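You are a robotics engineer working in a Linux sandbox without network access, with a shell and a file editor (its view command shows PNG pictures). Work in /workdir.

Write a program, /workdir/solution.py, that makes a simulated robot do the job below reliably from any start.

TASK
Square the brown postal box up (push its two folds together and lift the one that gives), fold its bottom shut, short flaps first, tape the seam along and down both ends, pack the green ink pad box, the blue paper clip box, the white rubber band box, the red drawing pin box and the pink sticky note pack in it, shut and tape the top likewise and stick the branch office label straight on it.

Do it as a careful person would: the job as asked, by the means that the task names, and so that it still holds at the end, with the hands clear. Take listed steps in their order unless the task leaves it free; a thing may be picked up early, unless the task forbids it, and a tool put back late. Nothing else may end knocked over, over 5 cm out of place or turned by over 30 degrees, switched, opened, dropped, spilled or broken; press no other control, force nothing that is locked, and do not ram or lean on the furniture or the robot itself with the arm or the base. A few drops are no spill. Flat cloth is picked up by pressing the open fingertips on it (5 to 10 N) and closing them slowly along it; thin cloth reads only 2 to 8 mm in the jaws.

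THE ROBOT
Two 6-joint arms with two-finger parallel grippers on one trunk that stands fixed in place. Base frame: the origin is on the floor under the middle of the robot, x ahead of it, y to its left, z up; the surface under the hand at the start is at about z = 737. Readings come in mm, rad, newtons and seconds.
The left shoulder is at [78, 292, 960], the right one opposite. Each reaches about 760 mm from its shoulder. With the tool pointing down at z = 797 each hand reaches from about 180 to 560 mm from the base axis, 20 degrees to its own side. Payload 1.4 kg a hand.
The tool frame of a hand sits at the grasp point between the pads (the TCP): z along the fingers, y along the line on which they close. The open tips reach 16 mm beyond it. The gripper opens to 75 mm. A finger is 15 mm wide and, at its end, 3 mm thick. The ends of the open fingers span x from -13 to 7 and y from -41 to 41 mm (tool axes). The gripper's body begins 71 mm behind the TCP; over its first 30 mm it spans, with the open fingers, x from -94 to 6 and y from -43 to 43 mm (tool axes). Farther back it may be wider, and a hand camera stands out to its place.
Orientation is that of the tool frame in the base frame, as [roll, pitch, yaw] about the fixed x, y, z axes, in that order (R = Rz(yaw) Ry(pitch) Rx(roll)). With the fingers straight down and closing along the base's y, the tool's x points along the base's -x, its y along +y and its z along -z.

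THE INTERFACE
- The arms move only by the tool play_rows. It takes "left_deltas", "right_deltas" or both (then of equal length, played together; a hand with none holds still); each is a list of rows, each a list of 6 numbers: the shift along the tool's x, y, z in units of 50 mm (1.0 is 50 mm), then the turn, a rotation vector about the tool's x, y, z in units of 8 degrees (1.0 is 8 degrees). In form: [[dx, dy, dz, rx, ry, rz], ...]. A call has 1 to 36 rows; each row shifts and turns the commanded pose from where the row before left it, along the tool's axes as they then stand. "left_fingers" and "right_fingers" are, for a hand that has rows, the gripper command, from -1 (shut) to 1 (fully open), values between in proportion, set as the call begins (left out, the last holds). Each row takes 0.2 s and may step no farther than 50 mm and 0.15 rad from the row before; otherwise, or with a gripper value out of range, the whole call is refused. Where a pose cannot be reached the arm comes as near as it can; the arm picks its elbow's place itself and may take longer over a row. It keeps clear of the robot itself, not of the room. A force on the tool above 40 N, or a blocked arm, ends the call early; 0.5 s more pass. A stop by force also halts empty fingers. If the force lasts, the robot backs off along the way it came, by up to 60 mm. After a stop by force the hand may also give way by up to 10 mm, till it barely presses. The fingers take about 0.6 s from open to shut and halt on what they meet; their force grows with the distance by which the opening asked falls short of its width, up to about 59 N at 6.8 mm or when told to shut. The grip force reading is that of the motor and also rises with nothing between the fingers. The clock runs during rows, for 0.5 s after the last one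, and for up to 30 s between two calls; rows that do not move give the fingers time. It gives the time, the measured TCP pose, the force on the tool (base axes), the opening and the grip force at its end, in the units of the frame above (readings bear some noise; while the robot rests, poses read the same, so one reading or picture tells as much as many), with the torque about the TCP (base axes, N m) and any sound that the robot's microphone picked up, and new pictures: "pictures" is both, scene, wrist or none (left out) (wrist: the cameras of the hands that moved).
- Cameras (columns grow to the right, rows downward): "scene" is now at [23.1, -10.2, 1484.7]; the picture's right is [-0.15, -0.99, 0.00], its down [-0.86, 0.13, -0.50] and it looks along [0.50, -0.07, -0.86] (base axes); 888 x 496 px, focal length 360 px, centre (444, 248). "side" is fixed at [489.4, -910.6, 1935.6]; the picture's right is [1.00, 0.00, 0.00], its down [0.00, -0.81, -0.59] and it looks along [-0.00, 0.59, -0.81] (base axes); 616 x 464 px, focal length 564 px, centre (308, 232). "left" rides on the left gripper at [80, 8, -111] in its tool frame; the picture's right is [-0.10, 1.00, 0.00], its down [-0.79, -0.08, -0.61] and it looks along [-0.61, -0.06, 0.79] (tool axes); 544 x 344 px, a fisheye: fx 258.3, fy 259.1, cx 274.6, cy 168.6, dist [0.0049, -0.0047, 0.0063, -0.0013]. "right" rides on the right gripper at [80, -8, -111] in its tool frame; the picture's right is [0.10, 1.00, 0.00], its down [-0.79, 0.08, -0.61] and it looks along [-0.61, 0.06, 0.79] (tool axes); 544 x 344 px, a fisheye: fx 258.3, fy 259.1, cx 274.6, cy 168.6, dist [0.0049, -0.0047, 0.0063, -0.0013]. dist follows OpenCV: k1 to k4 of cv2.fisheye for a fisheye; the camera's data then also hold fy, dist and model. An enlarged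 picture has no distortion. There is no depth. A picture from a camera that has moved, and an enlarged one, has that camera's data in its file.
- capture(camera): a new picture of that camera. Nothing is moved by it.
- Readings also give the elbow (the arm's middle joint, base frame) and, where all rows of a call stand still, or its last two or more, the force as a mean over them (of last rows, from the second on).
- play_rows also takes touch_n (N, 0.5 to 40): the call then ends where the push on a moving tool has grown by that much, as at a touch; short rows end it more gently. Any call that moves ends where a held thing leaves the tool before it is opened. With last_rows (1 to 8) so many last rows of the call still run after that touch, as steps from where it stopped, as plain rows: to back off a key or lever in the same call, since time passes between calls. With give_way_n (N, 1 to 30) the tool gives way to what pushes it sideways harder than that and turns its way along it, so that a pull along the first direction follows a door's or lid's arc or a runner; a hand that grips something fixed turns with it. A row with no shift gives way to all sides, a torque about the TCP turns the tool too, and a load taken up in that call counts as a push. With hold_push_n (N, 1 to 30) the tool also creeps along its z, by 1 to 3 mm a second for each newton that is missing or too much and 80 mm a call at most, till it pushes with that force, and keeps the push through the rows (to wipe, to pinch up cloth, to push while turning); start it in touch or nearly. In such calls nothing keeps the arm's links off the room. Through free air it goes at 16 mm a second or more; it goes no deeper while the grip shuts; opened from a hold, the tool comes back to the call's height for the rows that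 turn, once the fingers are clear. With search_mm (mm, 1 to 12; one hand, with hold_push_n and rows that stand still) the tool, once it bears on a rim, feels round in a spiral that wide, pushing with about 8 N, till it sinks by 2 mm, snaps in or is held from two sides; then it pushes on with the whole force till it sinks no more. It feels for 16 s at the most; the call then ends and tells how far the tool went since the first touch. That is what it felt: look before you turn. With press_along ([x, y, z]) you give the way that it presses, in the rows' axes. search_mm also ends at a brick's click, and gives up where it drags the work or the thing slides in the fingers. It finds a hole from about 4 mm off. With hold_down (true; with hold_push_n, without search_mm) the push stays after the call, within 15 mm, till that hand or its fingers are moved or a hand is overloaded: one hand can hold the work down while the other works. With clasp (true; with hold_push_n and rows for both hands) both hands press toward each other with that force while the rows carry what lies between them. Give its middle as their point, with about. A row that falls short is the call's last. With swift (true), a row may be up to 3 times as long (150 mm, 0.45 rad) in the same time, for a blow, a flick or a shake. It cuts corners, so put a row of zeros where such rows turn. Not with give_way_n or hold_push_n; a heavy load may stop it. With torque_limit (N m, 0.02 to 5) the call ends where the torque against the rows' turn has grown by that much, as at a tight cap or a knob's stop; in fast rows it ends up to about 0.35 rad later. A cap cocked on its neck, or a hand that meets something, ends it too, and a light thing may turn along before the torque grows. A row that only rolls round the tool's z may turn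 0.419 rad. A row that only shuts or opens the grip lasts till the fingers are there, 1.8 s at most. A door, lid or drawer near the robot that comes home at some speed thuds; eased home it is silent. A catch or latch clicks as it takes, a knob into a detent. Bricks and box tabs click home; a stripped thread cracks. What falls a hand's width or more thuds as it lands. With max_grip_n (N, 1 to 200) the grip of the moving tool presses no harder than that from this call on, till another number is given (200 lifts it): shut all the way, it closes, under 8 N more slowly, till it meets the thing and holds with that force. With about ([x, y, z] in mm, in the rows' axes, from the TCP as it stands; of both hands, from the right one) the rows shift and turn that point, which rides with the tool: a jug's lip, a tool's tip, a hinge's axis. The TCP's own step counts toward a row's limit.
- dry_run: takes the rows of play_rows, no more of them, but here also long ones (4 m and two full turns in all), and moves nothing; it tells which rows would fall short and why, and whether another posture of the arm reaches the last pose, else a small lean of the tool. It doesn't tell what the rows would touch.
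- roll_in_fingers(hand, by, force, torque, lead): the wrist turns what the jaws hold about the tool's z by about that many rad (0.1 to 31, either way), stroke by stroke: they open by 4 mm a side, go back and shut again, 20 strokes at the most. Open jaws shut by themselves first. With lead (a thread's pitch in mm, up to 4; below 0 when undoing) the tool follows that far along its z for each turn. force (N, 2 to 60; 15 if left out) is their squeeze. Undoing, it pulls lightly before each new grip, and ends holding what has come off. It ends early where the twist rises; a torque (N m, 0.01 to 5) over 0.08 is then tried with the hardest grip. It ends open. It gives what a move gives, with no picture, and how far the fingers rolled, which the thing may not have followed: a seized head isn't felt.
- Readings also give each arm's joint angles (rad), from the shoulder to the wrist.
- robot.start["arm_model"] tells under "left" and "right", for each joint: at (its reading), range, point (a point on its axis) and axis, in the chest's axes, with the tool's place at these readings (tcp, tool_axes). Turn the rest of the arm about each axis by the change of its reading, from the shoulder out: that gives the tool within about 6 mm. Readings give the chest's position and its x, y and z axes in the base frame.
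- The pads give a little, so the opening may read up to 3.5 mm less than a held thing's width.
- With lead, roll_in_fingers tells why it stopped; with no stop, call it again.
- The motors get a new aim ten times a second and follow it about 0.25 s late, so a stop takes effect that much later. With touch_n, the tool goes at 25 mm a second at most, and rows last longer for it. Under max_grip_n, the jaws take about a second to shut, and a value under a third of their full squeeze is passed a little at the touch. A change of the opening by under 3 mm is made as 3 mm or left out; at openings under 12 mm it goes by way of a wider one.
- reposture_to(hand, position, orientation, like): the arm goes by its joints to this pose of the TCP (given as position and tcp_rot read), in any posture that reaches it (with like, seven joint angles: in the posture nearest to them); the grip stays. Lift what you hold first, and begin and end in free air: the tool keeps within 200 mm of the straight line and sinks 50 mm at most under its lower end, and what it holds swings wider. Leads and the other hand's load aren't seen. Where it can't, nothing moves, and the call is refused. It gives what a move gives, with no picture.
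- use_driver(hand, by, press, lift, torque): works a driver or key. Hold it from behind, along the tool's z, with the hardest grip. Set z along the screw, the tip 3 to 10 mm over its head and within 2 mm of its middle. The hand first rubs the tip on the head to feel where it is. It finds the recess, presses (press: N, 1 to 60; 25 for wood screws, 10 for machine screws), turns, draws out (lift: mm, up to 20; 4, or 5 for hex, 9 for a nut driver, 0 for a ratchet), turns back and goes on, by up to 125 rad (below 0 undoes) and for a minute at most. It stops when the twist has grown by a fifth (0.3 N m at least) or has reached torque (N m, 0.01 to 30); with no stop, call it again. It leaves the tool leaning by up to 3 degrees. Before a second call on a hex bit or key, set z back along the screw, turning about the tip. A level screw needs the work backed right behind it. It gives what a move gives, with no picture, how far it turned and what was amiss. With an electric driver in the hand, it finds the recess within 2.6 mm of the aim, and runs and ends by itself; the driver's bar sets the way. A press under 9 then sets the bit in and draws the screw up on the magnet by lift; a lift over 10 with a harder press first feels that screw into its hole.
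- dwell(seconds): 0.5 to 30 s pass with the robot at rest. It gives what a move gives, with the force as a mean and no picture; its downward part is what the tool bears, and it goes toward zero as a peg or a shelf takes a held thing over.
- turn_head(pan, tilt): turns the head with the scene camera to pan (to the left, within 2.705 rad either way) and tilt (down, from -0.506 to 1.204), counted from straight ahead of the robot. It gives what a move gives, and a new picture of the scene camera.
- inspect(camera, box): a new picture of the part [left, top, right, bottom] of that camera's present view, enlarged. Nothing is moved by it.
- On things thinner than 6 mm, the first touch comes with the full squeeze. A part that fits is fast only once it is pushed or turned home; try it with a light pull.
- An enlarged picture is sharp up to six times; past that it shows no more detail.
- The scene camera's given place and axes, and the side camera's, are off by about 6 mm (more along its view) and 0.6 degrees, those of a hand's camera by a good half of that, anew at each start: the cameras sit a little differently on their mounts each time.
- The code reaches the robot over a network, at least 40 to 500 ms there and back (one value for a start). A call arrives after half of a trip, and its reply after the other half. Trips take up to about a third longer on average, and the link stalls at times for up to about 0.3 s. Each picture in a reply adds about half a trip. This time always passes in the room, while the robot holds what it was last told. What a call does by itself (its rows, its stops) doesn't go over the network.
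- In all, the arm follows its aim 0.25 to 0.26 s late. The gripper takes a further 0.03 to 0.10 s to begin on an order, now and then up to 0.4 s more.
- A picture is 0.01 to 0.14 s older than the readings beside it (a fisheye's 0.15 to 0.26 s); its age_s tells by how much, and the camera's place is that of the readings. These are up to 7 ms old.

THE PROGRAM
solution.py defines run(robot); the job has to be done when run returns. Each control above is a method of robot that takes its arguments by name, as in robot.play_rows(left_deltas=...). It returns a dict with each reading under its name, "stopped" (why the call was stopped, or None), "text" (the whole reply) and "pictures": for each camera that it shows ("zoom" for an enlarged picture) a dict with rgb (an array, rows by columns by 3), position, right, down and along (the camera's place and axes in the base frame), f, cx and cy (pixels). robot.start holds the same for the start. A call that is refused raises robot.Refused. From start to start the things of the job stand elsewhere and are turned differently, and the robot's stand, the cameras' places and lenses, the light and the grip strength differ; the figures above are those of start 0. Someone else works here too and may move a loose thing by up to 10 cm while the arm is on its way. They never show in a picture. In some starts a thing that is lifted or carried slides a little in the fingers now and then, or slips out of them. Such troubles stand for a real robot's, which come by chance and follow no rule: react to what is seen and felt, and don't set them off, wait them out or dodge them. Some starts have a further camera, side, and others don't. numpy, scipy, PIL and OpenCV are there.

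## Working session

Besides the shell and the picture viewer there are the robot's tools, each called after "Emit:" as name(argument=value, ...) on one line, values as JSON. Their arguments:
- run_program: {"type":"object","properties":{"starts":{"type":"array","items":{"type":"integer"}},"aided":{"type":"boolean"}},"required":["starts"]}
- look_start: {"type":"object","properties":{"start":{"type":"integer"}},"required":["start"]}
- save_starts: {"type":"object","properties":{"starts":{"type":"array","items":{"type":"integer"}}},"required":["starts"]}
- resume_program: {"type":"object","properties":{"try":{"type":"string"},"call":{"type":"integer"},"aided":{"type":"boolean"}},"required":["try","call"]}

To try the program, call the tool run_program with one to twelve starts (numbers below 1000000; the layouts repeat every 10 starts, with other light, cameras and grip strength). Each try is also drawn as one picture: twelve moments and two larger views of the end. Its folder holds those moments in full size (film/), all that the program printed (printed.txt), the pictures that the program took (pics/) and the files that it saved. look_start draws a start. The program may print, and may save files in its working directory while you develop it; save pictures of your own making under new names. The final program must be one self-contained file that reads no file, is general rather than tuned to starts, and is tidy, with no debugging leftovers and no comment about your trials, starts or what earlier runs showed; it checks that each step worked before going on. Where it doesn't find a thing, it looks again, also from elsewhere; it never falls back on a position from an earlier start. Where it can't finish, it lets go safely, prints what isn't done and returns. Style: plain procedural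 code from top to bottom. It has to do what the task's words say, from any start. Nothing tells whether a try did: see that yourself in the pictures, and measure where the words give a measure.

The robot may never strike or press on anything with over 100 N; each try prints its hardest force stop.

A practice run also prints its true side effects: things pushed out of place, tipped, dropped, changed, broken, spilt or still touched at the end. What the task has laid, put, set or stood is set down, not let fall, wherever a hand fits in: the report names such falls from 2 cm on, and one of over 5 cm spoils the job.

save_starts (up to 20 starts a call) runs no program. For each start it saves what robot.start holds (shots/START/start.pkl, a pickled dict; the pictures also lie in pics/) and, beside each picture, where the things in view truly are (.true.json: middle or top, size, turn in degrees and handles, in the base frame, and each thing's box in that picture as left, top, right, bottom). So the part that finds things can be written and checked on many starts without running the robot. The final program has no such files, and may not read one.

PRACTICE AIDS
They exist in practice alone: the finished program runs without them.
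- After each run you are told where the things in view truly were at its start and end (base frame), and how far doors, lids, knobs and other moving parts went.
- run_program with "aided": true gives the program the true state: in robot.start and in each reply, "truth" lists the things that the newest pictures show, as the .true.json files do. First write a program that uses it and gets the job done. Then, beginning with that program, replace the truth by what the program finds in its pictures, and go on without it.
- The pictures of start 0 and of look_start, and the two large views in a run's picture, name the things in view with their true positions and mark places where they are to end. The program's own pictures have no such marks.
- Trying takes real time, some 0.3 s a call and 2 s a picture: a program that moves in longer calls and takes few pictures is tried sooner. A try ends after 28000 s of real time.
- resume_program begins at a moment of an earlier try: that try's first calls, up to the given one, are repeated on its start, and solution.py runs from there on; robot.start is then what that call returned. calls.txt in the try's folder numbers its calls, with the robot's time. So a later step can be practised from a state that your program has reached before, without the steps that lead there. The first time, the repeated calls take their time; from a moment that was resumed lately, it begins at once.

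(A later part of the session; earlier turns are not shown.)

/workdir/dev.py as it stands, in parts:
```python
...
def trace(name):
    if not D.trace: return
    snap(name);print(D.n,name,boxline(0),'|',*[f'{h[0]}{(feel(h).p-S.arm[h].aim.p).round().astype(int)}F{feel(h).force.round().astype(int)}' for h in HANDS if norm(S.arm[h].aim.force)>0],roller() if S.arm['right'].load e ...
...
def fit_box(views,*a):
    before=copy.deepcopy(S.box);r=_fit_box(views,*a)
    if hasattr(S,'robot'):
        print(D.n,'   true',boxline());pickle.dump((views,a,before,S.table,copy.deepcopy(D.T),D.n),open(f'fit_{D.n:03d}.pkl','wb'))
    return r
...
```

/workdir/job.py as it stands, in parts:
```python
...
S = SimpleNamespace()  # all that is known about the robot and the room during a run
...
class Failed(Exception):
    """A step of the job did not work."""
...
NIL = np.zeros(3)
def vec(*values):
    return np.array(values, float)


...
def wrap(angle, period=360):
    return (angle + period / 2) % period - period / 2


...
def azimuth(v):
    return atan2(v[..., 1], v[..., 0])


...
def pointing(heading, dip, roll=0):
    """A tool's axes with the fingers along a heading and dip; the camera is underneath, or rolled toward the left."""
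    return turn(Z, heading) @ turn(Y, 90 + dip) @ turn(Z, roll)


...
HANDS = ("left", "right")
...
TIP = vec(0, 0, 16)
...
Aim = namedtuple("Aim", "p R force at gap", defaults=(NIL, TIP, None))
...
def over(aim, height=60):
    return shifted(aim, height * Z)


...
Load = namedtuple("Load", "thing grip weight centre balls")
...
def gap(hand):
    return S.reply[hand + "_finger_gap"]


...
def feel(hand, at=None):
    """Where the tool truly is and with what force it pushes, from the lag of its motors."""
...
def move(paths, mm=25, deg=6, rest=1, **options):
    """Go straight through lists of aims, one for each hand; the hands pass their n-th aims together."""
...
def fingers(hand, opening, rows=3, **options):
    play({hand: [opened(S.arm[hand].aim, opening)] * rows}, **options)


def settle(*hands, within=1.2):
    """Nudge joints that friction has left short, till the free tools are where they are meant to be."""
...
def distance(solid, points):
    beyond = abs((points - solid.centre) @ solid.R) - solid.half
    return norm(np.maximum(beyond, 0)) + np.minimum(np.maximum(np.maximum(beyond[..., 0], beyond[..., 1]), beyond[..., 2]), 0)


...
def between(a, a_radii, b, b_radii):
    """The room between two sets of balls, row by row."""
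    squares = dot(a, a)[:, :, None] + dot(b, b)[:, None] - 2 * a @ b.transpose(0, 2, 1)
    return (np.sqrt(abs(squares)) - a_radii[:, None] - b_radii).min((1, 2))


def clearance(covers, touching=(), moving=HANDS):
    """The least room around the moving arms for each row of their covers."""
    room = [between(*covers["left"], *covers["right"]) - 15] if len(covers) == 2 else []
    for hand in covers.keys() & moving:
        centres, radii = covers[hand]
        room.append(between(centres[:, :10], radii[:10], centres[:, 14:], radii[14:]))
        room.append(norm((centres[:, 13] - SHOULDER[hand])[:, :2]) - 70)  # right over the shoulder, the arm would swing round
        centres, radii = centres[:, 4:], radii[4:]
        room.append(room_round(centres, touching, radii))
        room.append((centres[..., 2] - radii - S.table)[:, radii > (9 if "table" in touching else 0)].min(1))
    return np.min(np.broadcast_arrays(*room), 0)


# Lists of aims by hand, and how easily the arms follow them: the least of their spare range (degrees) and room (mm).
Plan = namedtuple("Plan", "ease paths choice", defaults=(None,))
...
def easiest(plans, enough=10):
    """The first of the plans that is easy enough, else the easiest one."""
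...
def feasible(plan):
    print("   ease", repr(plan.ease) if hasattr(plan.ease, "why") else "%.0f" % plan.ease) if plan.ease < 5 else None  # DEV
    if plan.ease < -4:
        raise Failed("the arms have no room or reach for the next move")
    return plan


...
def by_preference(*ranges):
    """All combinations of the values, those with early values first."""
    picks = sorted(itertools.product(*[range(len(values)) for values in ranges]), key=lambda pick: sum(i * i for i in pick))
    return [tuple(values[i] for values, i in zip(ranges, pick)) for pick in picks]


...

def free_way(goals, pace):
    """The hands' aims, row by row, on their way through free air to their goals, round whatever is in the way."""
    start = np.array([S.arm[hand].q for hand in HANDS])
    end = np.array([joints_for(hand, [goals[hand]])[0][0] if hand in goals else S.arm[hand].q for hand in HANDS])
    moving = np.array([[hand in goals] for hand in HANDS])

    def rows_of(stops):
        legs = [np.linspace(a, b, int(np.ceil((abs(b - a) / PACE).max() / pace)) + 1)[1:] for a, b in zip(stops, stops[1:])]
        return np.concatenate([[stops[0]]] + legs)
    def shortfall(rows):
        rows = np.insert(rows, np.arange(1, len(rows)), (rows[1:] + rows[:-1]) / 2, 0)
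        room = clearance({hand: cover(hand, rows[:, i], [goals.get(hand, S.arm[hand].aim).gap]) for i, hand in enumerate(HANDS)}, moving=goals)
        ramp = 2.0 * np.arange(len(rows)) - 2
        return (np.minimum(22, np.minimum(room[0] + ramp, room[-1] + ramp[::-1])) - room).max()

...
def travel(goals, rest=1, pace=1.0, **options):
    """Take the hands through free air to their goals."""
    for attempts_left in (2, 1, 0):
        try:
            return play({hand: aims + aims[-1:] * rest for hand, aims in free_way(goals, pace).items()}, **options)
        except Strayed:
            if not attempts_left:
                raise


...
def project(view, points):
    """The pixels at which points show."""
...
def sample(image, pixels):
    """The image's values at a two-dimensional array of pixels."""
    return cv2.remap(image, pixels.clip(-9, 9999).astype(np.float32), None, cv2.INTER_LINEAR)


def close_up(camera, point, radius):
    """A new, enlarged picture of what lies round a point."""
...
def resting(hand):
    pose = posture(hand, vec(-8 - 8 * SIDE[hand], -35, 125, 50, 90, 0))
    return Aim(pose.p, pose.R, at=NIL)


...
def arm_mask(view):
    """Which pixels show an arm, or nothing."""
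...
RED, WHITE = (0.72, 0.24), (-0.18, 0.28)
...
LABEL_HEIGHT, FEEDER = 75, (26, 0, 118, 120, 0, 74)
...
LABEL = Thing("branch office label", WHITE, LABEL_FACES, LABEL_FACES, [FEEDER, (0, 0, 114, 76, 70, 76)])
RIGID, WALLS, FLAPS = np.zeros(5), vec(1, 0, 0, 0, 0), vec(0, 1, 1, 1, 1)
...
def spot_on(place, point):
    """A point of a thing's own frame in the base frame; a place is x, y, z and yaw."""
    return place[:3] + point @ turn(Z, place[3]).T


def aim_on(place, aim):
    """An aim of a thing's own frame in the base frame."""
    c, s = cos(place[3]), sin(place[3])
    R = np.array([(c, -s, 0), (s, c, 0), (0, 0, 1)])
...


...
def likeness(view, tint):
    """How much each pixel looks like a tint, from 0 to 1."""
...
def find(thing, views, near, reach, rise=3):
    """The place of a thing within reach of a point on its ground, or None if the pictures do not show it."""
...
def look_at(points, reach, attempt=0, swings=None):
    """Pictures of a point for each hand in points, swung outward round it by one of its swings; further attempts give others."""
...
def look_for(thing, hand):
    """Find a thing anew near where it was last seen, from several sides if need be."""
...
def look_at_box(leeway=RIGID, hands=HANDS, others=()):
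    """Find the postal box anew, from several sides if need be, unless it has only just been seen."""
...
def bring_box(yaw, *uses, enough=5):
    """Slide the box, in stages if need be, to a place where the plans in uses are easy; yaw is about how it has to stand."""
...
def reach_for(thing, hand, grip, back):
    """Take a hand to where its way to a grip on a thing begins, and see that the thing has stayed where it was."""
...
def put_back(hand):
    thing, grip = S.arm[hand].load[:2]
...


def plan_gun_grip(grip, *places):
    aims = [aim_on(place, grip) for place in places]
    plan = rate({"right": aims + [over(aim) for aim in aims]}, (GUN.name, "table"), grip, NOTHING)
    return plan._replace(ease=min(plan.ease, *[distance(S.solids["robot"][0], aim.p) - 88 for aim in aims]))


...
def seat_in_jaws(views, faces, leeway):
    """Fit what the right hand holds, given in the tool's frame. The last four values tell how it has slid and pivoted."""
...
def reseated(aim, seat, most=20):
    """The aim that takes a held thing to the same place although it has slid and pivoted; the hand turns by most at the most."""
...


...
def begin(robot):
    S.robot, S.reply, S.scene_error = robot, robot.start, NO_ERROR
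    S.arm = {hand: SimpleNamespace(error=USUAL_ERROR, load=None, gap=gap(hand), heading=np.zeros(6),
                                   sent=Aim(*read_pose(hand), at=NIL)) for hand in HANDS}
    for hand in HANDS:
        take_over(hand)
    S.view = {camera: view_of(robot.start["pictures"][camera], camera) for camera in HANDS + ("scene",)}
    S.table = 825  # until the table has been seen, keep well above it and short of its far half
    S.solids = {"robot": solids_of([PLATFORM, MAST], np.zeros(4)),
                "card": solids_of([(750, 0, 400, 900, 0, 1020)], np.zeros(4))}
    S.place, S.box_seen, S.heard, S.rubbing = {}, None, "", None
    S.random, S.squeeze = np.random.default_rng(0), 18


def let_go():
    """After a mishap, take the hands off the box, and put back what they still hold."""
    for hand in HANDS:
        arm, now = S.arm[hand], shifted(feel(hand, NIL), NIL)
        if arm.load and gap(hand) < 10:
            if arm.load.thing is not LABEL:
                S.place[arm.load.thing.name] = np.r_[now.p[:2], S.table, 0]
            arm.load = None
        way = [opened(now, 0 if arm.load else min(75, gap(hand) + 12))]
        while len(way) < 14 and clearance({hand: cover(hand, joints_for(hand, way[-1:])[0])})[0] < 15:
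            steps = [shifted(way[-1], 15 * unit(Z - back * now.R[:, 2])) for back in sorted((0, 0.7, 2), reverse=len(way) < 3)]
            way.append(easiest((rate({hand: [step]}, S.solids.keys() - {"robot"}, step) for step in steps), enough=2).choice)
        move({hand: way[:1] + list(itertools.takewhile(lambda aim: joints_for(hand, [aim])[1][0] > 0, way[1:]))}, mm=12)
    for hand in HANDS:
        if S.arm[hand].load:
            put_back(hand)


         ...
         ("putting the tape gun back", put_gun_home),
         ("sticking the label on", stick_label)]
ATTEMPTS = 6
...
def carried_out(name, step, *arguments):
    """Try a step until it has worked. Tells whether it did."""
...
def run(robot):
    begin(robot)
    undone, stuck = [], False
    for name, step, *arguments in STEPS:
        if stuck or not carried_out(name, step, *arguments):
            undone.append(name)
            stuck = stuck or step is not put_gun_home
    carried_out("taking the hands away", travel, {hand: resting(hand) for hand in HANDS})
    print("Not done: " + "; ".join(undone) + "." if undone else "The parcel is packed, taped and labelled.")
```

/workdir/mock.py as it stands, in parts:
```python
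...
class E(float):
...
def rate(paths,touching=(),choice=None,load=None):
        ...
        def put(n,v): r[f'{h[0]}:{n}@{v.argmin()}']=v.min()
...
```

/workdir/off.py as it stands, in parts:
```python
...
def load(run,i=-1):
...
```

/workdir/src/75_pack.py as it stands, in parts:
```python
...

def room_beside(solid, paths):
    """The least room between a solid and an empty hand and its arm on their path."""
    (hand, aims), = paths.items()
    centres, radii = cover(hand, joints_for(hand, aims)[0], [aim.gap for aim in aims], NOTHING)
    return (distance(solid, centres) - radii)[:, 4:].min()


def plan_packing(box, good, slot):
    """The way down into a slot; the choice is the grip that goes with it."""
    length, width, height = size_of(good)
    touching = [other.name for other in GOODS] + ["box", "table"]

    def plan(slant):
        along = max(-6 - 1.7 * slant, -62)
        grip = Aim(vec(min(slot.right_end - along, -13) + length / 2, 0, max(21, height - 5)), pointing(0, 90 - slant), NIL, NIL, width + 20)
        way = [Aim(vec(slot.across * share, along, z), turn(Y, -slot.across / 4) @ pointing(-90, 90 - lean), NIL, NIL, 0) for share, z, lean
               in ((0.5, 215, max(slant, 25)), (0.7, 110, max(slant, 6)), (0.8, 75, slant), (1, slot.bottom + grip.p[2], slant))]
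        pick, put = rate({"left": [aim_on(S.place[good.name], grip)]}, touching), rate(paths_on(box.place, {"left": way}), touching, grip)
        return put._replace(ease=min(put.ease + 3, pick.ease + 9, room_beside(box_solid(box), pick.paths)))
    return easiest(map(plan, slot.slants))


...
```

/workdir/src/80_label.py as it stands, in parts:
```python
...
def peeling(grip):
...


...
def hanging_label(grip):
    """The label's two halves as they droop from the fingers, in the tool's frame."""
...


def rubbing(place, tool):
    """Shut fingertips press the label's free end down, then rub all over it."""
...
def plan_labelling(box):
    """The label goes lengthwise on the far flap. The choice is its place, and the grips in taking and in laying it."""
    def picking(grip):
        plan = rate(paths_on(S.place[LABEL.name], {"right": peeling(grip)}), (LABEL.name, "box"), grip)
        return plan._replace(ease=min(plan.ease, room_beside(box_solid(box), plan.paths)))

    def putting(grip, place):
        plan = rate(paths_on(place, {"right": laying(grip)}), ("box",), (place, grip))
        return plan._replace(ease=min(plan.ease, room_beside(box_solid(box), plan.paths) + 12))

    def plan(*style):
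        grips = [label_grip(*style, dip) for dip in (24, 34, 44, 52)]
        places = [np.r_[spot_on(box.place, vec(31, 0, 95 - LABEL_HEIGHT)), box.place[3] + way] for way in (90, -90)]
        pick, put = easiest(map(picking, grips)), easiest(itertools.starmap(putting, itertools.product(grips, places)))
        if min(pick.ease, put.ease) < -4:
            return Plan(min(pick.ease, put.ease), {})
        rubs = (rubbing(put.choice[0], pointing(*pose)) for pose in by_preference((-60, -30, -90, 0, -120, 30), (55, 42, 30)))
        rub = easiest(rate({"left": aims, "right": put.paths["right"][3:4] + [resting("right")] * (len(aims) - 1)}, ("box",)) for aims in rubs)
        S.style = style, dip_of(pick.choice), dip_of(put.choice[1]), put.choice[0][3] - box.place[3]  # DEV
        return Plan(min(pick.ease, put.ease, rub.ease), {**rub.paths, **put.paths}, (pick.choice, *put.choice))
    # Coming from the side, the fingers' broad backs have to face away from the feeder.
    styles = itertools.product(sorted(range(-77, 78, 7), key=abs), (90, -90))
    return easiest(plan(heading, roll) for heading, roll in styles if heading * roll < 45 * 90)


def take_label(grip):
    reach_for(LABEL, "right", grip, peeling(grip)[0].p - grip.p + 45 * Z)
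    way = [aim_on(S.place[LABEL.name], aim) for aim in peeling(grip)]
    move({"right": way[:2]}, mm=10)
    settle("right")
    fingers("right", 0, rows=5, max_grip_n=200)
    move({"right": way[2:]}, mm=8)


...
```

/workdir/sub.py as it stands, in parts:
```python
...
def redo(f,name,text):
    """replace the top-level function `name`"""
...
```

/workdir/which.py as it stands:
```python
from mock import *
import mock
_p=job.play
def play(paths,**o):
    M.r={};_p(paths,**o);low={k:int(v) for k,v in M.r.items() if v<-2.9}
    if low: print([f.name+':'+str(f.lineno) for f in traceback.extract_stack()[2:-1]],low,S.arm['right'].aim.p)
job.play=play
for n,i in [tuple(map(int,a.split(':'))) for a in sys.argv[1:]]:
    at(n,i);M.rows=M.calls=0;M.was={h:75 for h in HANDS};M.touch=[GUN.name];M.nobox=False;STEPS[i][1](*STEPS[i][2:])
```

```bash
cd /workdir; grep -n "rubbing\|lay_label\|stick_label\|take_label\|S.style" mock.py dev.py which.py; ./ed <<'EOF'
sub('70','''    return plan._replace(ease=min(plan.ease, *[distance(S.solids["robot"][0], aim.p) - 88 for aim in aims]))''','''    return plan._replace(ease=min(plan.ease, room_beside(S.solids["robot"][0], plan.paths) - 22))''')
s=open('src/75_pack.py').read();i=s.index('def room_beside');j=s.index('def plan_packing');rb=s[i:j]
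sub('75',rb,'')
sub('30','# Lists of aims by hand, and how easily',rb+'# Lists of aims by hand, and how easily')
sub('30','''    room = [between(*covers["left"], *covers["right"]) - 15] if len(covers) == 2 else []''','''    padded = [(centres, radii + np.where(radii > 35, 20, 7.5)) for centres, radii in covers.values()]  # most round the arms' links
    room = [between(*padded[0], *padded[1])] if len(covers) == 2 else []''')
sub('30','def free_way(goals, pace):','def free_way(goals, pace, berth):')
sub('30','np.minimum(22, np.minimum(room[0]','np.minimum(berth, np.minimum(room[0]')
sub('30','''    for attempts_left in (2, 1, 0):
        try:
            return play({hand: aims + aims[-1:] * rest for hand, aims in free_way(goals, pace).items()}, **options)
        except Strayed:
            if not attempts_left:
                raise''','''    for berth in (22, 45, 70):
        with contextlib.suppress(Strayed):
            return play({hand: aims + aims[-1:] * rest for hand, aims in free_way(goals, pace, berth).items()}, **options)
    raise Failed("the arms did not get through")''')
redo('80','rubbing','''def dabbing(place, tool, along, across):
    """Shut fingertips press on spots all over the label, from its free end on."""
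    spots = [(35, 8), *itertools.product(np.linspace(49, -49, along), np.linspace(28, -28, across))]
    return [Aim(spot_on(place, vec(x, y, LABEL_HEIGHT + 1)), tool, -6 * Z, TIP + 5 * X, 0) for x, y in spots]


def label_place(box, spin=90):
    """The label goes lengthwise on the far flap."""
    return np.r_[spot_on(box.place, vec(34, 0, 95 - LABEL_HEIGHT)), box.place[3] + spin]
''')
sub('80','''"""The label goes lengthwise on the far flap. The choice is its place, and the grips in taking and in laying it."""''','''"""The ways of laying the label and of pressing it down; the choice is the grips in taking and in laying it."""''')
sub('80','''        places = [np.r_[spot_on(box.place, vec(31, 0, 95 - LABEL_HEIGHT)), box.place[3] + way] for way in (90, -90)]
''','''        places = [label_place(box, spin) for spin in (90, -90)]
''')
sub('80','rubs = (rubbing(put.choice[0], pointing(*pose)) for','dabs = (dabbing(put.choice[0], pointing(*pose), 2, 2) for')
sub('80','rub = easiest(rate({"left": aims, "right": put.paths["right"][3:4] + [resting("right")] * (len(aims) - 1)}, ("box",)) for aims in rubs)','dab = easiest(rate({"left": aims, "right": put.paths["right"][3:4] + [resting("right")] * 4}, ("box",)) for aims in dabs)')
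sub('80','Plan(min(pick.ease, put.ease, rub.ease), {**rub.paths, **put.paths}, (pick.choice, *put.choice))','Plan(min(pick.ease, put.ease, dab.ease), {**dab.paths, **put.paths}, (pick.choice, put.choice[1]))')
s=open('src/80_label.py').read();s=s[:s.index('def take_label')]+'''def take_label():
    look_for(LABEL, "right")
    look_at_box()
    bring_box(azimuth(S.home) + 15, plan_labelling, enough=0)
    _, S.labelling, (first_grip, grip) = feasible(plan_labelling(S.box))
    print("   style", S.style)  # DEV
    reach_for(LABEL, "right", first_grip, peeling(first_grip)[0].p - first_grip.p + 45 * Z)
    way = [aim_on(S.place[LABEL.name], aim) for aim in peeling(first_grip)]
    move({"right": way[:2]}, mm=10)
    settle("right")
    fingers("right", 0, rows=5, max_grip_n=200)
    corners = hanging_label(grip)[:, 1:3].reshape(-1, 3)
    S.arm["right"].load = Load(LABEL, grip, 0, NIL, np.c_[corners, [15] * len(corners)])
    move({"right": way[2:]}, mm=8)


def whiteness(views, points):
    """How much these points look like the label's paper, in the view that shows them best."""
    papers = [cv2.dilate(np.float32(likeness(view, WHITE) * ~arm_mask(view)), np.ones((7, 7))) for view in views]
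    return max(sample(paper, project(view, points[None])).mean() for view, paper in zip(views, papers))


def lay_label():
    arm = S.arm["right"]
    if not arm.load:
        take_label()
    faces, way, pressing = hanging_label(arm.load.grip), S.labelling["right"], S.labelling["left"][0]
    travel({"right": way[0], "left": resting("left")}, pace=0.7)
    tool = feel("right", NIL)
    blank = tool.p + (0.8 * faces[:, 1:3] + 0.2 * faces.mean((0, 1))).reshape(-1, 3) @ tool.R.T
    views = [close_up("scene", blank.mean(0), 130)]
    with contextlib.suppress(Failed):  # where the left hand has no room, the scene camera's picture has to do
        views += look_at({"left": blank.mean(0)}, 220)
    values, _, quality = seat_in_jaws(views, faces, vec(10, 10, 10, 20))
    print("   label seat", values[4:], "q %.2f white %.2f" % (quality, whiteness(views, blank)))  # DEV
    S.label_views = views, tool, arm.load.grip  # DEV
    trace("label")  # DEV
    if whiteness(views, blank) < 0.3:
        arm.load = None
        raise Failed("the label is not in the fingers")
    way = [reseated(aim, values[4:] * (quality > 0.25 and abs(values[7]) > 2)) for aim in way]
    move({"right": way[:4]}, mm=7)
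    arm.load = None
    with contextlib.suppress(Failed):  # the free end sticks by now, pressed or not
        travel({"left": over(pressing, 50)}, rest=0)
        move({"left": [over(pressing, 0), pressing]}, mm=10)
    move({"right": way[4:5]}, rest=2)
    move({"right": way[5:]}, mm=7)
    move({"left": [over(S.arm["left"].aim, rise) for rise in (0, 40)]})


def check_label():
    """See that the label lies straight on the box; returns its place."""
    for attempt in range(3):
        centre = spot_on(label_place(S.box), LABEL_HEIGHT * Z)
        views = look_at({hand: centre for hand in HANDS}, 300, attempt) + [close_up("scene", centre, 220)]
        place = find(LABEL, views, label_place(S.box)[:3], 70) if fit_box(views, RIGID) else None
        trace("labelled")  # DEV
        if place is not None and abs(wrap(place[3] - S.box.place[3], 90)) < 10:
            return place
    raise Failed("the label is not seen to lie straight on the box")


def press_label():
    place = check_label()
    dabs = (dabbing(place, pointing(*pose), 7, 4) for pose in by_preference((-30, -60, 0, -90), (65, 55, 42, 30)))
    first, *spots = feasible(easiest(rate({"left": aims}, ("box",)) for aims in dabs)).paths["left"]
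    travel({"left": over(first, 50), "right": resting("right")})
    strokes = [aim for spot in spots for aim in (over(spot, 7), over(spot, 0), spot, spot, over(spot, 7))]
    move({"left": strokes + [over(spots[-1], 50)]}, mm=20)
    check_label()
''';open('src/80_label.py','w').write(s)
sub('90','''         ("sticking the label on", stick_label)]''','''         ("laying the label on", lay_label),
         ("pressing the label down", press_label)]''')
sub('90','S.place, S.box_seen, S.heard, S.rubbing = {}, None, "", None','S.place, S.box_seen, S.heard = {}, None, ""')
sub('90','''def let_go():
    """After a mishap, take the hands off the box, and put back what they still hold."""''','''def let_go(kept=LABEL):
    """After a mishap, take the hands off the box, and put back what they still hold unless it is to be kept."""''')
sub('90','''        if arm.load and gap(hand) < 10:
            if arm.load.thing is not LABEL:
                S.place[arm.load.thing.name] = np.r_[now.p[:2], S.table, 0]
            arm.load = None
''','''        if arm.load and arm.load.thing is not LABEL and gap(hand) < 10:
            S.place[arm.load.thing.name] = np.r_[now.p[:2], S.table, 0]
            arm.load = None
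''')
sub('90','''        if S.arm[hand].load:
            put_back(hand)
''','''        if S.arm[hand].load and S.arm[hand].load.thing is not kept:
            put_back(hand)


def withdraw():
    let_go(kept=None)
    travel({hand: resting(hand) for hand in HANDS})
''')
sub('90','''carried_out("taking the hands away", travel, {hand: resting(hand) for hand in HANDS})''','''carried_out("taking the hands away", withdraw)''')
EOF
cat src/60_square.py; for s in 108 106 101; do sed -n '/== 1 /,/== 2 /p' runs/105_start$s/out.txt | cut -c1-190; done
```

```text
mock.py:39:    T=truth(n);vars(S).clear();S.table=T['green ink pad box']['centre'][2]-19;S.place={};S.box_seen=0;S.heard='';S.rubbing=None;S.squeeze=18;S.random=np.random.default_rng(0);S.reply=1;L=LAY[n];M.was={h:75 for h in HANDS}
dev.py:32:        vars(D).update(d);D.n=getattr(D,'m',D.n-1);S.box_seen=None;S.heard='';S.rubbing=None;S.squeeze=18;S.random=np.random.default_rng(0);vars(S).update(s);S.robot=P;D.k=0;print('resumed',f)
# ---------------------------------------------------------------- squaring the box up

def approach(plan_for, leeway=RIGID):
    """Take the hands to where a plan for the box begins, following the box if it has been moved meanwhile."""
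    expected = np.inf
    for _ in range(4):
        look_at_box(leeway)
        paths, confirmed = feasible(plan_for()).paths, norm(S.box.place - expected) < 6
        views, expected = look_from(starts(paths)), S.box.place
        stays = fit_box(views + [close_up("scene", S.solids["box"][0].centre, 240)], RIGID) and norm(S.box.place - expected) < 14
        if stays or confirmed:
            note_box(place=expected)
            return paths
    raise Failed("the postal box does not stay in its place")


def fold_tool(hand, lean, tilt):
    """Fingers leaning away from the robot and tilted toward the box, so that one corner of their tips leads."""
    return turn(Y, -lean) @ turn(X, SIDE[hand] * tilt) @ pointing(0, 90, SIDE[hand] * 15)


def shearing(hand, lean, rest, angle, shift):
    """A hand's aim on its fold, in the lying box's frame, with the walls taken from their rest to this angle and the box shifted."""
    along, onward = sin(angle) * Z - cos(angle) * Y, cos(angle) * Z + sin(angle) * Y
    force = onward * np.interp(angle, (rest, rest + 18, 112, 135), (0, 4.2, 4.2, 8))
    force -= along * np.interp(angle, (12, 35, 50, 80, 98, 112), (S.squeeze, 14, 11, 8, 11, 13))
    force *= np.clip((angle - rest + 5) / min(angle, 50), 0.35, 1)
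    if hand == "left":
        lift = np.clip((angle - 65) / 15, 0, 1)  # the fingertip would stick if it slid on the table
        point, tilt, force = vec(0, 110, 9 * lift), 30, -force * Y - 2 * (1 - lift) * Z
    else:
        point, tilt = -110 * Y + 150 * along, np.interp(angle, (10, 90), (17, 42))
    return Aim(point + vec(-20, 0, 3.5) + shift, fold_tool(hand, lean, tilt), force, vec(7, SIDE[hand] * 3.5, 16), 0)


def plan_squaring(box):
    """The box is first nudged away from the tape gun; once its walls stand, it slides into the middle of its space."""
    rest = max(box.angles[0], 2)
    angles = [rest, rest + 8, rest + 18, *np.linspace(max(35, rest + 20), 80, 4), 98, 112, 126, 140]
    nudge = np.clip(50 - room_round(spot_on(box.place, vec(20, -110 - 150 * cos(rest), 20)[None]), ("box",)), 0, 15) * Y

    def leaning(hand, lean, slide):
        aims = [shearing(hand, lean, rest, angle, slide if angle > 90 else nudge) for angle in angles if hand == "right" or angle < 100]
        hover = shifted(aims[0], vec(0, 5, 40)) if hand == "left" else shifted(aims[0], vec(0, -11, 40) - nudge)._replace(R=fold_tool(hand, lean, 6))
        plan = rate(paths_on(box.place, {hand: [hover] + aims}), ("box", "table", GUN.name))
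        grazing = rate(plan.paths, ("box", "table")).ease + 6  # a finger may graze the heavy gun
        elbow = joints_for(hand, plan.paths[hand][1:5])[0][:, 2].min()  # a stretched arm misjudges its force
        return plan._replace(ease=min(plan.ease, grazing, (elbow - 70) / 3))

    def slid(slide):
        return both(lambda hand: easiest((leaning(hand, lean, slide) for lean in (15, 22, 28, 34, 40)), enough=4))
    return easiest(map(slid, (vec(0, -75, 0), vec(0, -100, 0), vec(-20, -120, 0))), enough=4)


def span():
    """How far apart the two hands' working points truly are."""
    return norm(feel("left").p - feel("right").p)


def feel_table(hovers):
    """Touch the table under hovering hands. Returns by how much each hand finds it higher than it was seen."""
    floors = {hand: shifted(aim, (S.table + 7 * abs(aim.R[2, 1]) - aim.p[2]) * Z) for hand, aim in hovers.items()}
    move({hand: [shifted(aim, 16 * Z)] for hand, aim in floors.items()}, mm=12)
    settle(*floors)
    move({hand: [aim, pushing(aim, -4 * Z)] for hand, aim in floors.items()}, mm=6, rest=2)
    rise = {hand: feel(hand).p[2] - aim.p[2] for hand, aim in floors.items()}
    print("   rise", np.array(list(rise.values())))  # DEV
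    if abs(rise["left"]) > 7:
        move({hand: [aim] for hand, aim in hovers.items()})
        raise Failed("the table is not where it was seen")
    return {hand: np.clip(rise.get(hand, rise["left"]), rise["left"] - 2.5, rise["left"] + 1.5) for hand in HANDS}


def bear_on_folds(paths):
    """Set the left fingertip at its fold, and push the box against it with the right one. Tells whether that stayed on the card's edge."""
    hover, left, right = paths["right"][0], paths["left"][1], paths["right"][1]
    move({"left": [shifted(left, 2 * Z), pushing(left, -3 * Z)], "right": [shifted(hover, (right.p - hover.p - 2) * Z)]}, mm=8)
    settle("right")
    move({"right": [shifted(right, -2 * Z), shifted(right, NIL)]}, mm=4)
    settle("right", within=0.6)
    before = feel("right").p - right.p  # DEV
    move({hand: [pushing(aims[1], aims[1].force * vec(share, share, 1)) for share in (0.1, 0.2, 0.35)] for hand, aims in paths.items()})
    print("   offset span %.1f" % span(), before, feel("right").p - right.p, feel("left").p - left.p)  # DEV
    return abs(span() - norm(left.p - right.p)) < 10


def folds_give(paths):
    """Push the folds together and lift the right one. The walls rise only if the fingertip bears right in its crease."""
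    note_box(angles=35 * WALLS)
    move(part(paths, 1, 5), mm=8)
    diagonal = feel("right").p - feel("left").p
    height, wall = diagonal[2], np.hypot(norm(diagonal[:2]) - 220, diagonal[2])
    print("   height %.1f span %.1f" % (height, wall), feel("right").p - S.arm["right"].aim.p, feel("right").force)  # DEV
    if height > 55 and abs(wall - 148) < height**2 / 1000 + 1:
        return True
    move({hand: aims[3:1:-1] for hand, aims in paths.items()}, mm=12)
    return False


def fold_past_square(paths):
    """The card springs back, so the walls are taken well past square before they are let go."""
    left, right = paths["left"][-1], paths["right"]
    trace("35")  # DEV
    move(part(paths, 5, 8), mm=14)
    move(part(paths, 8, 9), mm=14)
    trace("98")  # DEV
    note_box(place=S.box.place + np.r_[(left.p - paths["left"][1].p)[:2], 0, 0], angles=90 * WALLS)
    move({"left": [shifted(left, turn(Z, S.box.place[3]) @ vec(0, y, z)) for y, z in ((10, 5), (70, 55), (130, 95))]}, rest=0)
    trace("alone")  # DEV
    move({"right": right[9:]}, mm=14, rest=2)
    trace("over")  # DEV
    easing = zip(right[:6:-1], (3, 0, 3, 15, 40), (6, 4, 2, 0, 0))
    move({"right": [pushing(shifted(aim, rise * Z), -press * Z) for aim, rise, press in easing]}, mm=12)


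def stands_open():
    """See how far the walls of the lying box have stayed up, if they may have been raised at all."""
    if S.box.angles[0] > 6:
        note_box(angles=60 * WALLS)
        look_at_box(58 * WALLS)
    return S.box.angles[0] > 65


def square_up():
    offset = -0.5  # of the right fingertip over the crease
    for _ in range(7):
        if stands_open():
            return
        bring_box(S.box.place[3], plan_squaring, enough=1)
        paths = approach(lambda: plan_squaring(S.box), min(S.box.angles[0] - 2, 5) * WALLS)
        rise = feel_table(starts(paths) if S.box.angles[0] < 6 else {"left": paths["left"][0]})
        S.table += (rise["left"] + rise["right"]) / 2
        rise["right"] += offset
        paths = {hand: [aim._replace(p=aim.p + rise[hand] * Z) for aim in aims] for hand, aims in paths.items()}
        borne = bear_on_folds(paths)
        if borne and folds_give(paths):
            fold_past_square(paths)
        else:
            move({hand: [shifted(aims[1], NIL), aims[0]] for hand, aims in paths.items()}, mm=12)
            offset, S.squeeze = (offset + 1.2, min(S.squeeze + 1.5, 23)) if borne else (offset - 1.5, S.squeeze)
    raise Failed("the flat box did not open")
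== 1 square_up call 14 t 46.7
   ease 5
   box [486 -16 -21   2   0   0   0   0] moved [0 1 0] q 0.18  16    true [ 0.7 -2.9  1.2] yaw-0.1 w=2
   ease 4
   box [485 -18 -21   2   0   0   0   0] moved [-1 -2  0] q 0.15  18    true [ 0.6 -1.1  1.2] yaw-0.2 w=2
   rise [8.1 1. ]
Trouble with squaring the box up: the table is not where it was seen.
24   in square_up feel_table
25 trouble [ 0.8 -2.8  1.2] yaw-0.2 w=2 | 
   ease 4
   box [486 -17 -21   2   0   0   0   0] moved [ 0 -1  0] q 0.19  29    true [ 0.2 -2.   1.2] yaw-0.3 w=2
   ease 5
   box [485 -19 -21   2   0   0   0   0] moved [-1 -1  0] q 0.15  31    true [ 0.6 -0.3  1.2] yaw-0.0 w=2
   rise [-0.4  0.9]
   offset span 365.7 [1.9 0.3 1.4] [5.4 5.6 3.3] [ 0.7  2.7 -0.1]
   height 87.9 span 88.4 [ 7.6 50.8 21.4] [-0.5 -1.2  0.3]
   box [470 -46 -13   3   0   0   0   0] moved [-16 -29   7] q 0.20  50    true [ 0.2 -1.1  1. ] yaw+0.0 w=2
   box [470 -46 -13   3   0   0   0   0] moved [0 0 0] q 0.17  52    true [ 0.4 -1.   1. ] yaw-0.1 w=2
   box [440 -18 -10   3   0   0   0   0] moved [ 3 -2  3] q 0.19  55    true [-0.5 -1.2  1. ] yaw+0.1 w=2
   box [439 -17 -10   3   0   0   0   0] moved [0 1 0] q 0.16  57    true [ 0.1 -1.9  0.9] yaw+0.1 w=2
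   rise [-0.6  0.2]
   offset span 321.6 [-0.6  1.1 -0.3] [-4.6 25.   4.7] [-13.3 -22.5   5.6]
   box [440 -28 -11   3   0   0   0   0] moved [  0 -10   0] q 0.19  72    true [-0.3 -0.9  1.2] yaw+0.1 w=2
   box [439 -28 -11   3   0   0   0   0] moved [-1  0  0] q 0.15  74    true [ 0.5 -1.   1.2] yaw-0.1 w=2
   rise [-0.1  0.4]
   offset span 366.3 [2.9 0.  2.1] [1.3 6.5 1.3] [-3.5  3.7 -0.3]
   height 94.1 span 149.2 [-0.1  8.4  6.7] [ 2.6 12.6 -4.9]
90 35 [ 5.3 16.4  0.9] yaw-0.5 w=38 | l[-4  2 -2]F[ -2 -14  -2] r[0 8 7]F[ 3 13 -5] 
93 98 [  6.2 -13.9   1.7] yaw+0.9 w=69 | l[  6  61 -10]F[  1 -20 -15] r[ 3 -9 -4]F[  1   5 -12] 
95 alone [ -8.3 133.3   1.4] yaw-8.1 w=26 | r[-25 -14 -37]F[ 1  3 -4] 
97 over [ -6.9 138.    1.2] yaw-8.8 w=4 | r[-61 -57 -75]F[ 1  2 -4] 
   box [431  -7 -21  15   0   0   0   0] moved [  8 110 -11] q 0.05  100    true [ -6.9 138.2   1.1] yaw-8.8 w=5
   box [442  21 -19   5   0   0   0   0] moved [ 19 138  -9] q 0.24  102    true [-0.  -0.5  1. ] yaw-0.2 w=5
   box [442  22 -19   5   0   0   0   0] moved [0 1 0] q 0.18  104    true [ 0.3 -1.8  1. ] yaw-0.2 w=5
   box [425  -6 -19   4   0   0   0   0] moved [-2 -2  0] q 0.20  107    true [-0.2 -1.6  0.9] yaw-0.1 w=2
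   box [424  -6 -19   4   0   0   0   0] moved [0 0 0] q 0.16  109    true [ 0.3 -1.3  0.9] yaw-0.1 w=2
   rise [-0.1  0.6]
   offset span 365.8 [1.1 0.2 0.9] [1.2 3.2 1.8] [-2.2  0.1 -0.8]
   height 106.7 span 149.4 [ 8. 16. 19.] [ 5.3 12.5 -9.2]
125 35 [-0.1 -0.3  1. ] yaw+0.1 w=44 | l[-2  0 -2]F[ -5 -13  -1] r[ 8 16 19]F[ 5 13 -9] 
128 98 [  1.3 -61.3   2.1] yaw+0.9 w=92 | l[ 2 15 -9]F[-1 -6  0] r[5 1 7]F[  0   2 -13] 
130 alone [ 1.3 14.7  0.6] yaw+1.0 w=91 | r[5 2 7]F[  0   2 -13] 
132 over [ 4.4 -2.8  0.9] yaw-0.5 w=135 | r[-1 -7 15]F[  4   8 -27] 
   box [ 391 -105  -21   84    0    0    0    0] moved [ -8 -28  -1] q 0.25  135    true [-0.6 -0.4  0.7] yaw+0.2 w=84
== 2 stand_up call 134 t 297.8
== 1 square_up call 14 t 50.1
   box [449  30   3   2   0   0   0   0] moved [ 1  0 -1] q 0.16  16    true [ 4.  -1.4  1.8] yaw+0.4 w=2
   box [448  29   3   2   0   0   0   0] moved [-1 -1  0] q 0.17  18    true [ 4.5 -0.5  1.8] yaw+0.3 w=2
   rise [-0.  -0.2]
   offset span 365.7 [-0.  -0.2  0.8] [-3.   4.4 -1.7] [-3.4  0.2 -0.4]
   height 70.6 span 157.7 [ -3.7 -18.  -16.3] [-1.4 15.   2.1]
   box [452  39   1   3   0   0   0   0] moved [ 3  9 -2] q 0.21  37    true [ 3.5 -1.7  1.9] yaw+0.3 w=2
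   box [451  37   1   3   0   0   0   0] moved [-1 -2  0] q 0.15  39    true [4.8 0.3 1.9] yaw+0.2 w=2
   rise [ 0.  -0.2]
   offset span 324.9 [-1.5  0.6 -2.3] [-5.5 23.6  2.6] [-15.  -21.7   2.8]
   box [450  21   3   3   0   0   0   0] moved [ -2 -18   2] q 0.17  54    true [ 3.6 -0.6  2. ] yaw+0.5 w=2
   box [449  20   3   3   0   0   0   0] moved [-1 -1  0] q 0.17  56    true [4.7 0.1 2. ] yaw+0.4 w=2
   rise [0.3 0.1]
   offset span 364.5 [ 1.2 -0.4  1.5] [-2.7  8.2  1.6] [-4.4  2.7 -0.4]
   height 94.3 span 147.9 [ 1.  10.1  7.7] [-1.2 12.1 -4.3]
70 35 [ 9.6 17.8  2. ] yaw+0.5 w=38 | l[-4  1 -2]F[  1 -14  -2] r[ 1 10  8]F[-1 12 -4] 
73 98 [ 11.7 -62.2   3.2] yaw+2.2 w=95 | l[ -7  13 -10]F[ 1 -6 -1] r[4 8 6]F[ -1   0 -11] 
75 alone [11.6 28.8  1.9] yaw+2.2 w=94 | r[4 8 6]F[ -1   0 -12] 
77 over [  7.1 -10.3   1.9] yaw+1.5 w=135 | r[ -2 -28  16]F[  3  11 -28] 
   box [462 -73   4  86   0   0   0   0] moved [ 7 -4  1] q 0.21  80    true [2.6 0.1 1.8] yaw+0.3 w=85
== 2 stand_up call 79 t 203.3
== 1 square_up call 14 t 47.1
   ease 5
   box [530 184  25   2   0   0   0   0] moved [ 2 -4  0] q 0.23  16    true [6.  0.2 0.3] yaw+0.1 w=2
   box [528 187  25   2   0   0   0   0] moved [-2  4  0] q 0.20  18    true [ 6.2 -3.9  0.3] yaw+0.1 w=2
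   box [475 186  23   3   0   0   0   0] moved [16  3 -1] q 0.22  21    true [ 5.2 -1.8  0.3] yaw+0.4 w=2
   ease 4
   ease 4
   box [473 186  24   3   0   0   0   0] moved [-1  1  0] q 0.22  23    true [ 6.1 -2.8  0.3] yaw+0.3 w=2
   rise [-0.   0.1]
   offset span 366.8 [ 1.9 -0.1  2. ] [-6.1  7.3 -2.2] [-7.7  3.3 -0.1]
   height 95.4 span 149.3 [-2.  10.8  8.4] [-5.8 11.2 -4.9]
38 35 [8.7 0.6 0.4] yaw-0.2 w=38 | l[-6  0 -1]F[  6 -13  -2] r[-2 11  8]F[-6 11 -5] 
41 98 [  8.4 -69.6   3.3] yaw+0.8 w=96 | l[-10   6  -7]F[ 3 -5 -2] r[-3  6  6]F[ -1   1 -12] 
43 alone [8.7 6.9 0.4] yaw+0.9 w=95 | r[-3  6  7]F[ -1   1 -12] 
44 STOPPED stopped in row 7 (right hand): the force on the tool passed its limit at 40 N (the readings are from after the stop); the commanded pose is now the measured one
Trouble with squaring the box up: stopped in row 7 (right hand): the force on the tool passed its limit at 40 N (the readings are from after the stop); the commanded pose is now the measured
45   in square_up fold_past_square move play
46 trouble [  2.5 -31.8   0.4] yaw+0.2 w=135 | 
   box [511  85  22  85   0   0   0   0] moved [  7 -32  -1] q 0.25  50    true [ 5.8 -1.3  0.3] yaw+0.1 w=85
== 2 stand_up call 49 t 141.9
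```

```bash
cd /workdir && ls && wc -l src/*.py && cat mocks.sh && cat s.sh && cat wrapper.py && cat exp.py
```

```text
__pycache__
build.py
dev.py
ed
ends.py
exp.py
final.py
final_solution.py
full.py
job.py
l.sh
last.sh
lib.py
lint.py
lu.py
mock.py
mocks.sh
mont.py
off.py
old
outs.sh
pics
runs
s.sh
shots
solution.py
src
start0
sub.py
t.py
t1.py
t2.py
v
vf.py
which.py
wrapper.py
    93 src/00_basics.py
   112 src/10_arm.py
   146 src/20_motion.py
   162 src/30_plan.py
    90 src/40_camera.py
   112 src/45_survey.py
   114 src/50_fit.py
   292 src/55_things.py
   141 src/60_square.py
   250 src/62_carry.py
   213 src/64_fold.py
   257 src/70_tape.py
    98 src/75_pack.py
   138 src/80_label.py
   120 src/90_main.py
  2338 total
#!/bin/bash
cd /workdir; echo ${@:-0 1 2 3 4 5 6 7 8 9} | tr ' ' '\n' | OMP_NUM_THREADS=1 OPENBLAS_NUM_THREADS=1 xargs -P2 -I{} sh -c 'python3 mock.py $V {} > /tmp/mock_{}.txt 2>&1'
for n in ${@:-0 1 2 3 4 5 6 7 8 9}; do grep -v ' pack .*} $' /tmp/mock_$n.txt | grep -v '^    \|^  File' | grep -v "s {'lself': -2} $" | awk '!/pack_next/||!s[$NF]++' | grep -v ' square_up\|  sim '; done
#!/bin/bash
# s.sh n [context]: troubles of the last n runs
for d in $(ls -d /workdir/runs/*/ | sort -V | tail -${1:-1}); do echo "#### $(basename $d) $(grep '^== ' $d/out.txt | awk '{printf "%s:%s ", $2, ($2=="end"?$4:$5)}')"
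grep -B${2:-1} 'Trouble\|TEXT\|   in \|goods\|GAVE\|Error\|tape \[\|label \|^heard' $d/out.txt | grep -v '^--\|STOPPED\|raise \|~~' | sed 's/ [bflr]b=[89][09]//g;s/array//g;s/  */ /g;s/ w=90//;s/Trouble with/!!/;s/; the commanded pose.*//' | cut -c1-170; done
import sys,os; sys.path.insert(0,'/workdir'); sys.dont_write_bytecode=True
os.environ.setdefault('OMP_NUM_THREADS','1')
import dev
def run(robot): dev.run(robot)
from dev import *
def setup(steps):
    D.patience=4;f=steps[16]
    def crease_top(): goods();f[1](*f[2:])
    steps[16]=(f[0],crease_top)
    return steps
```

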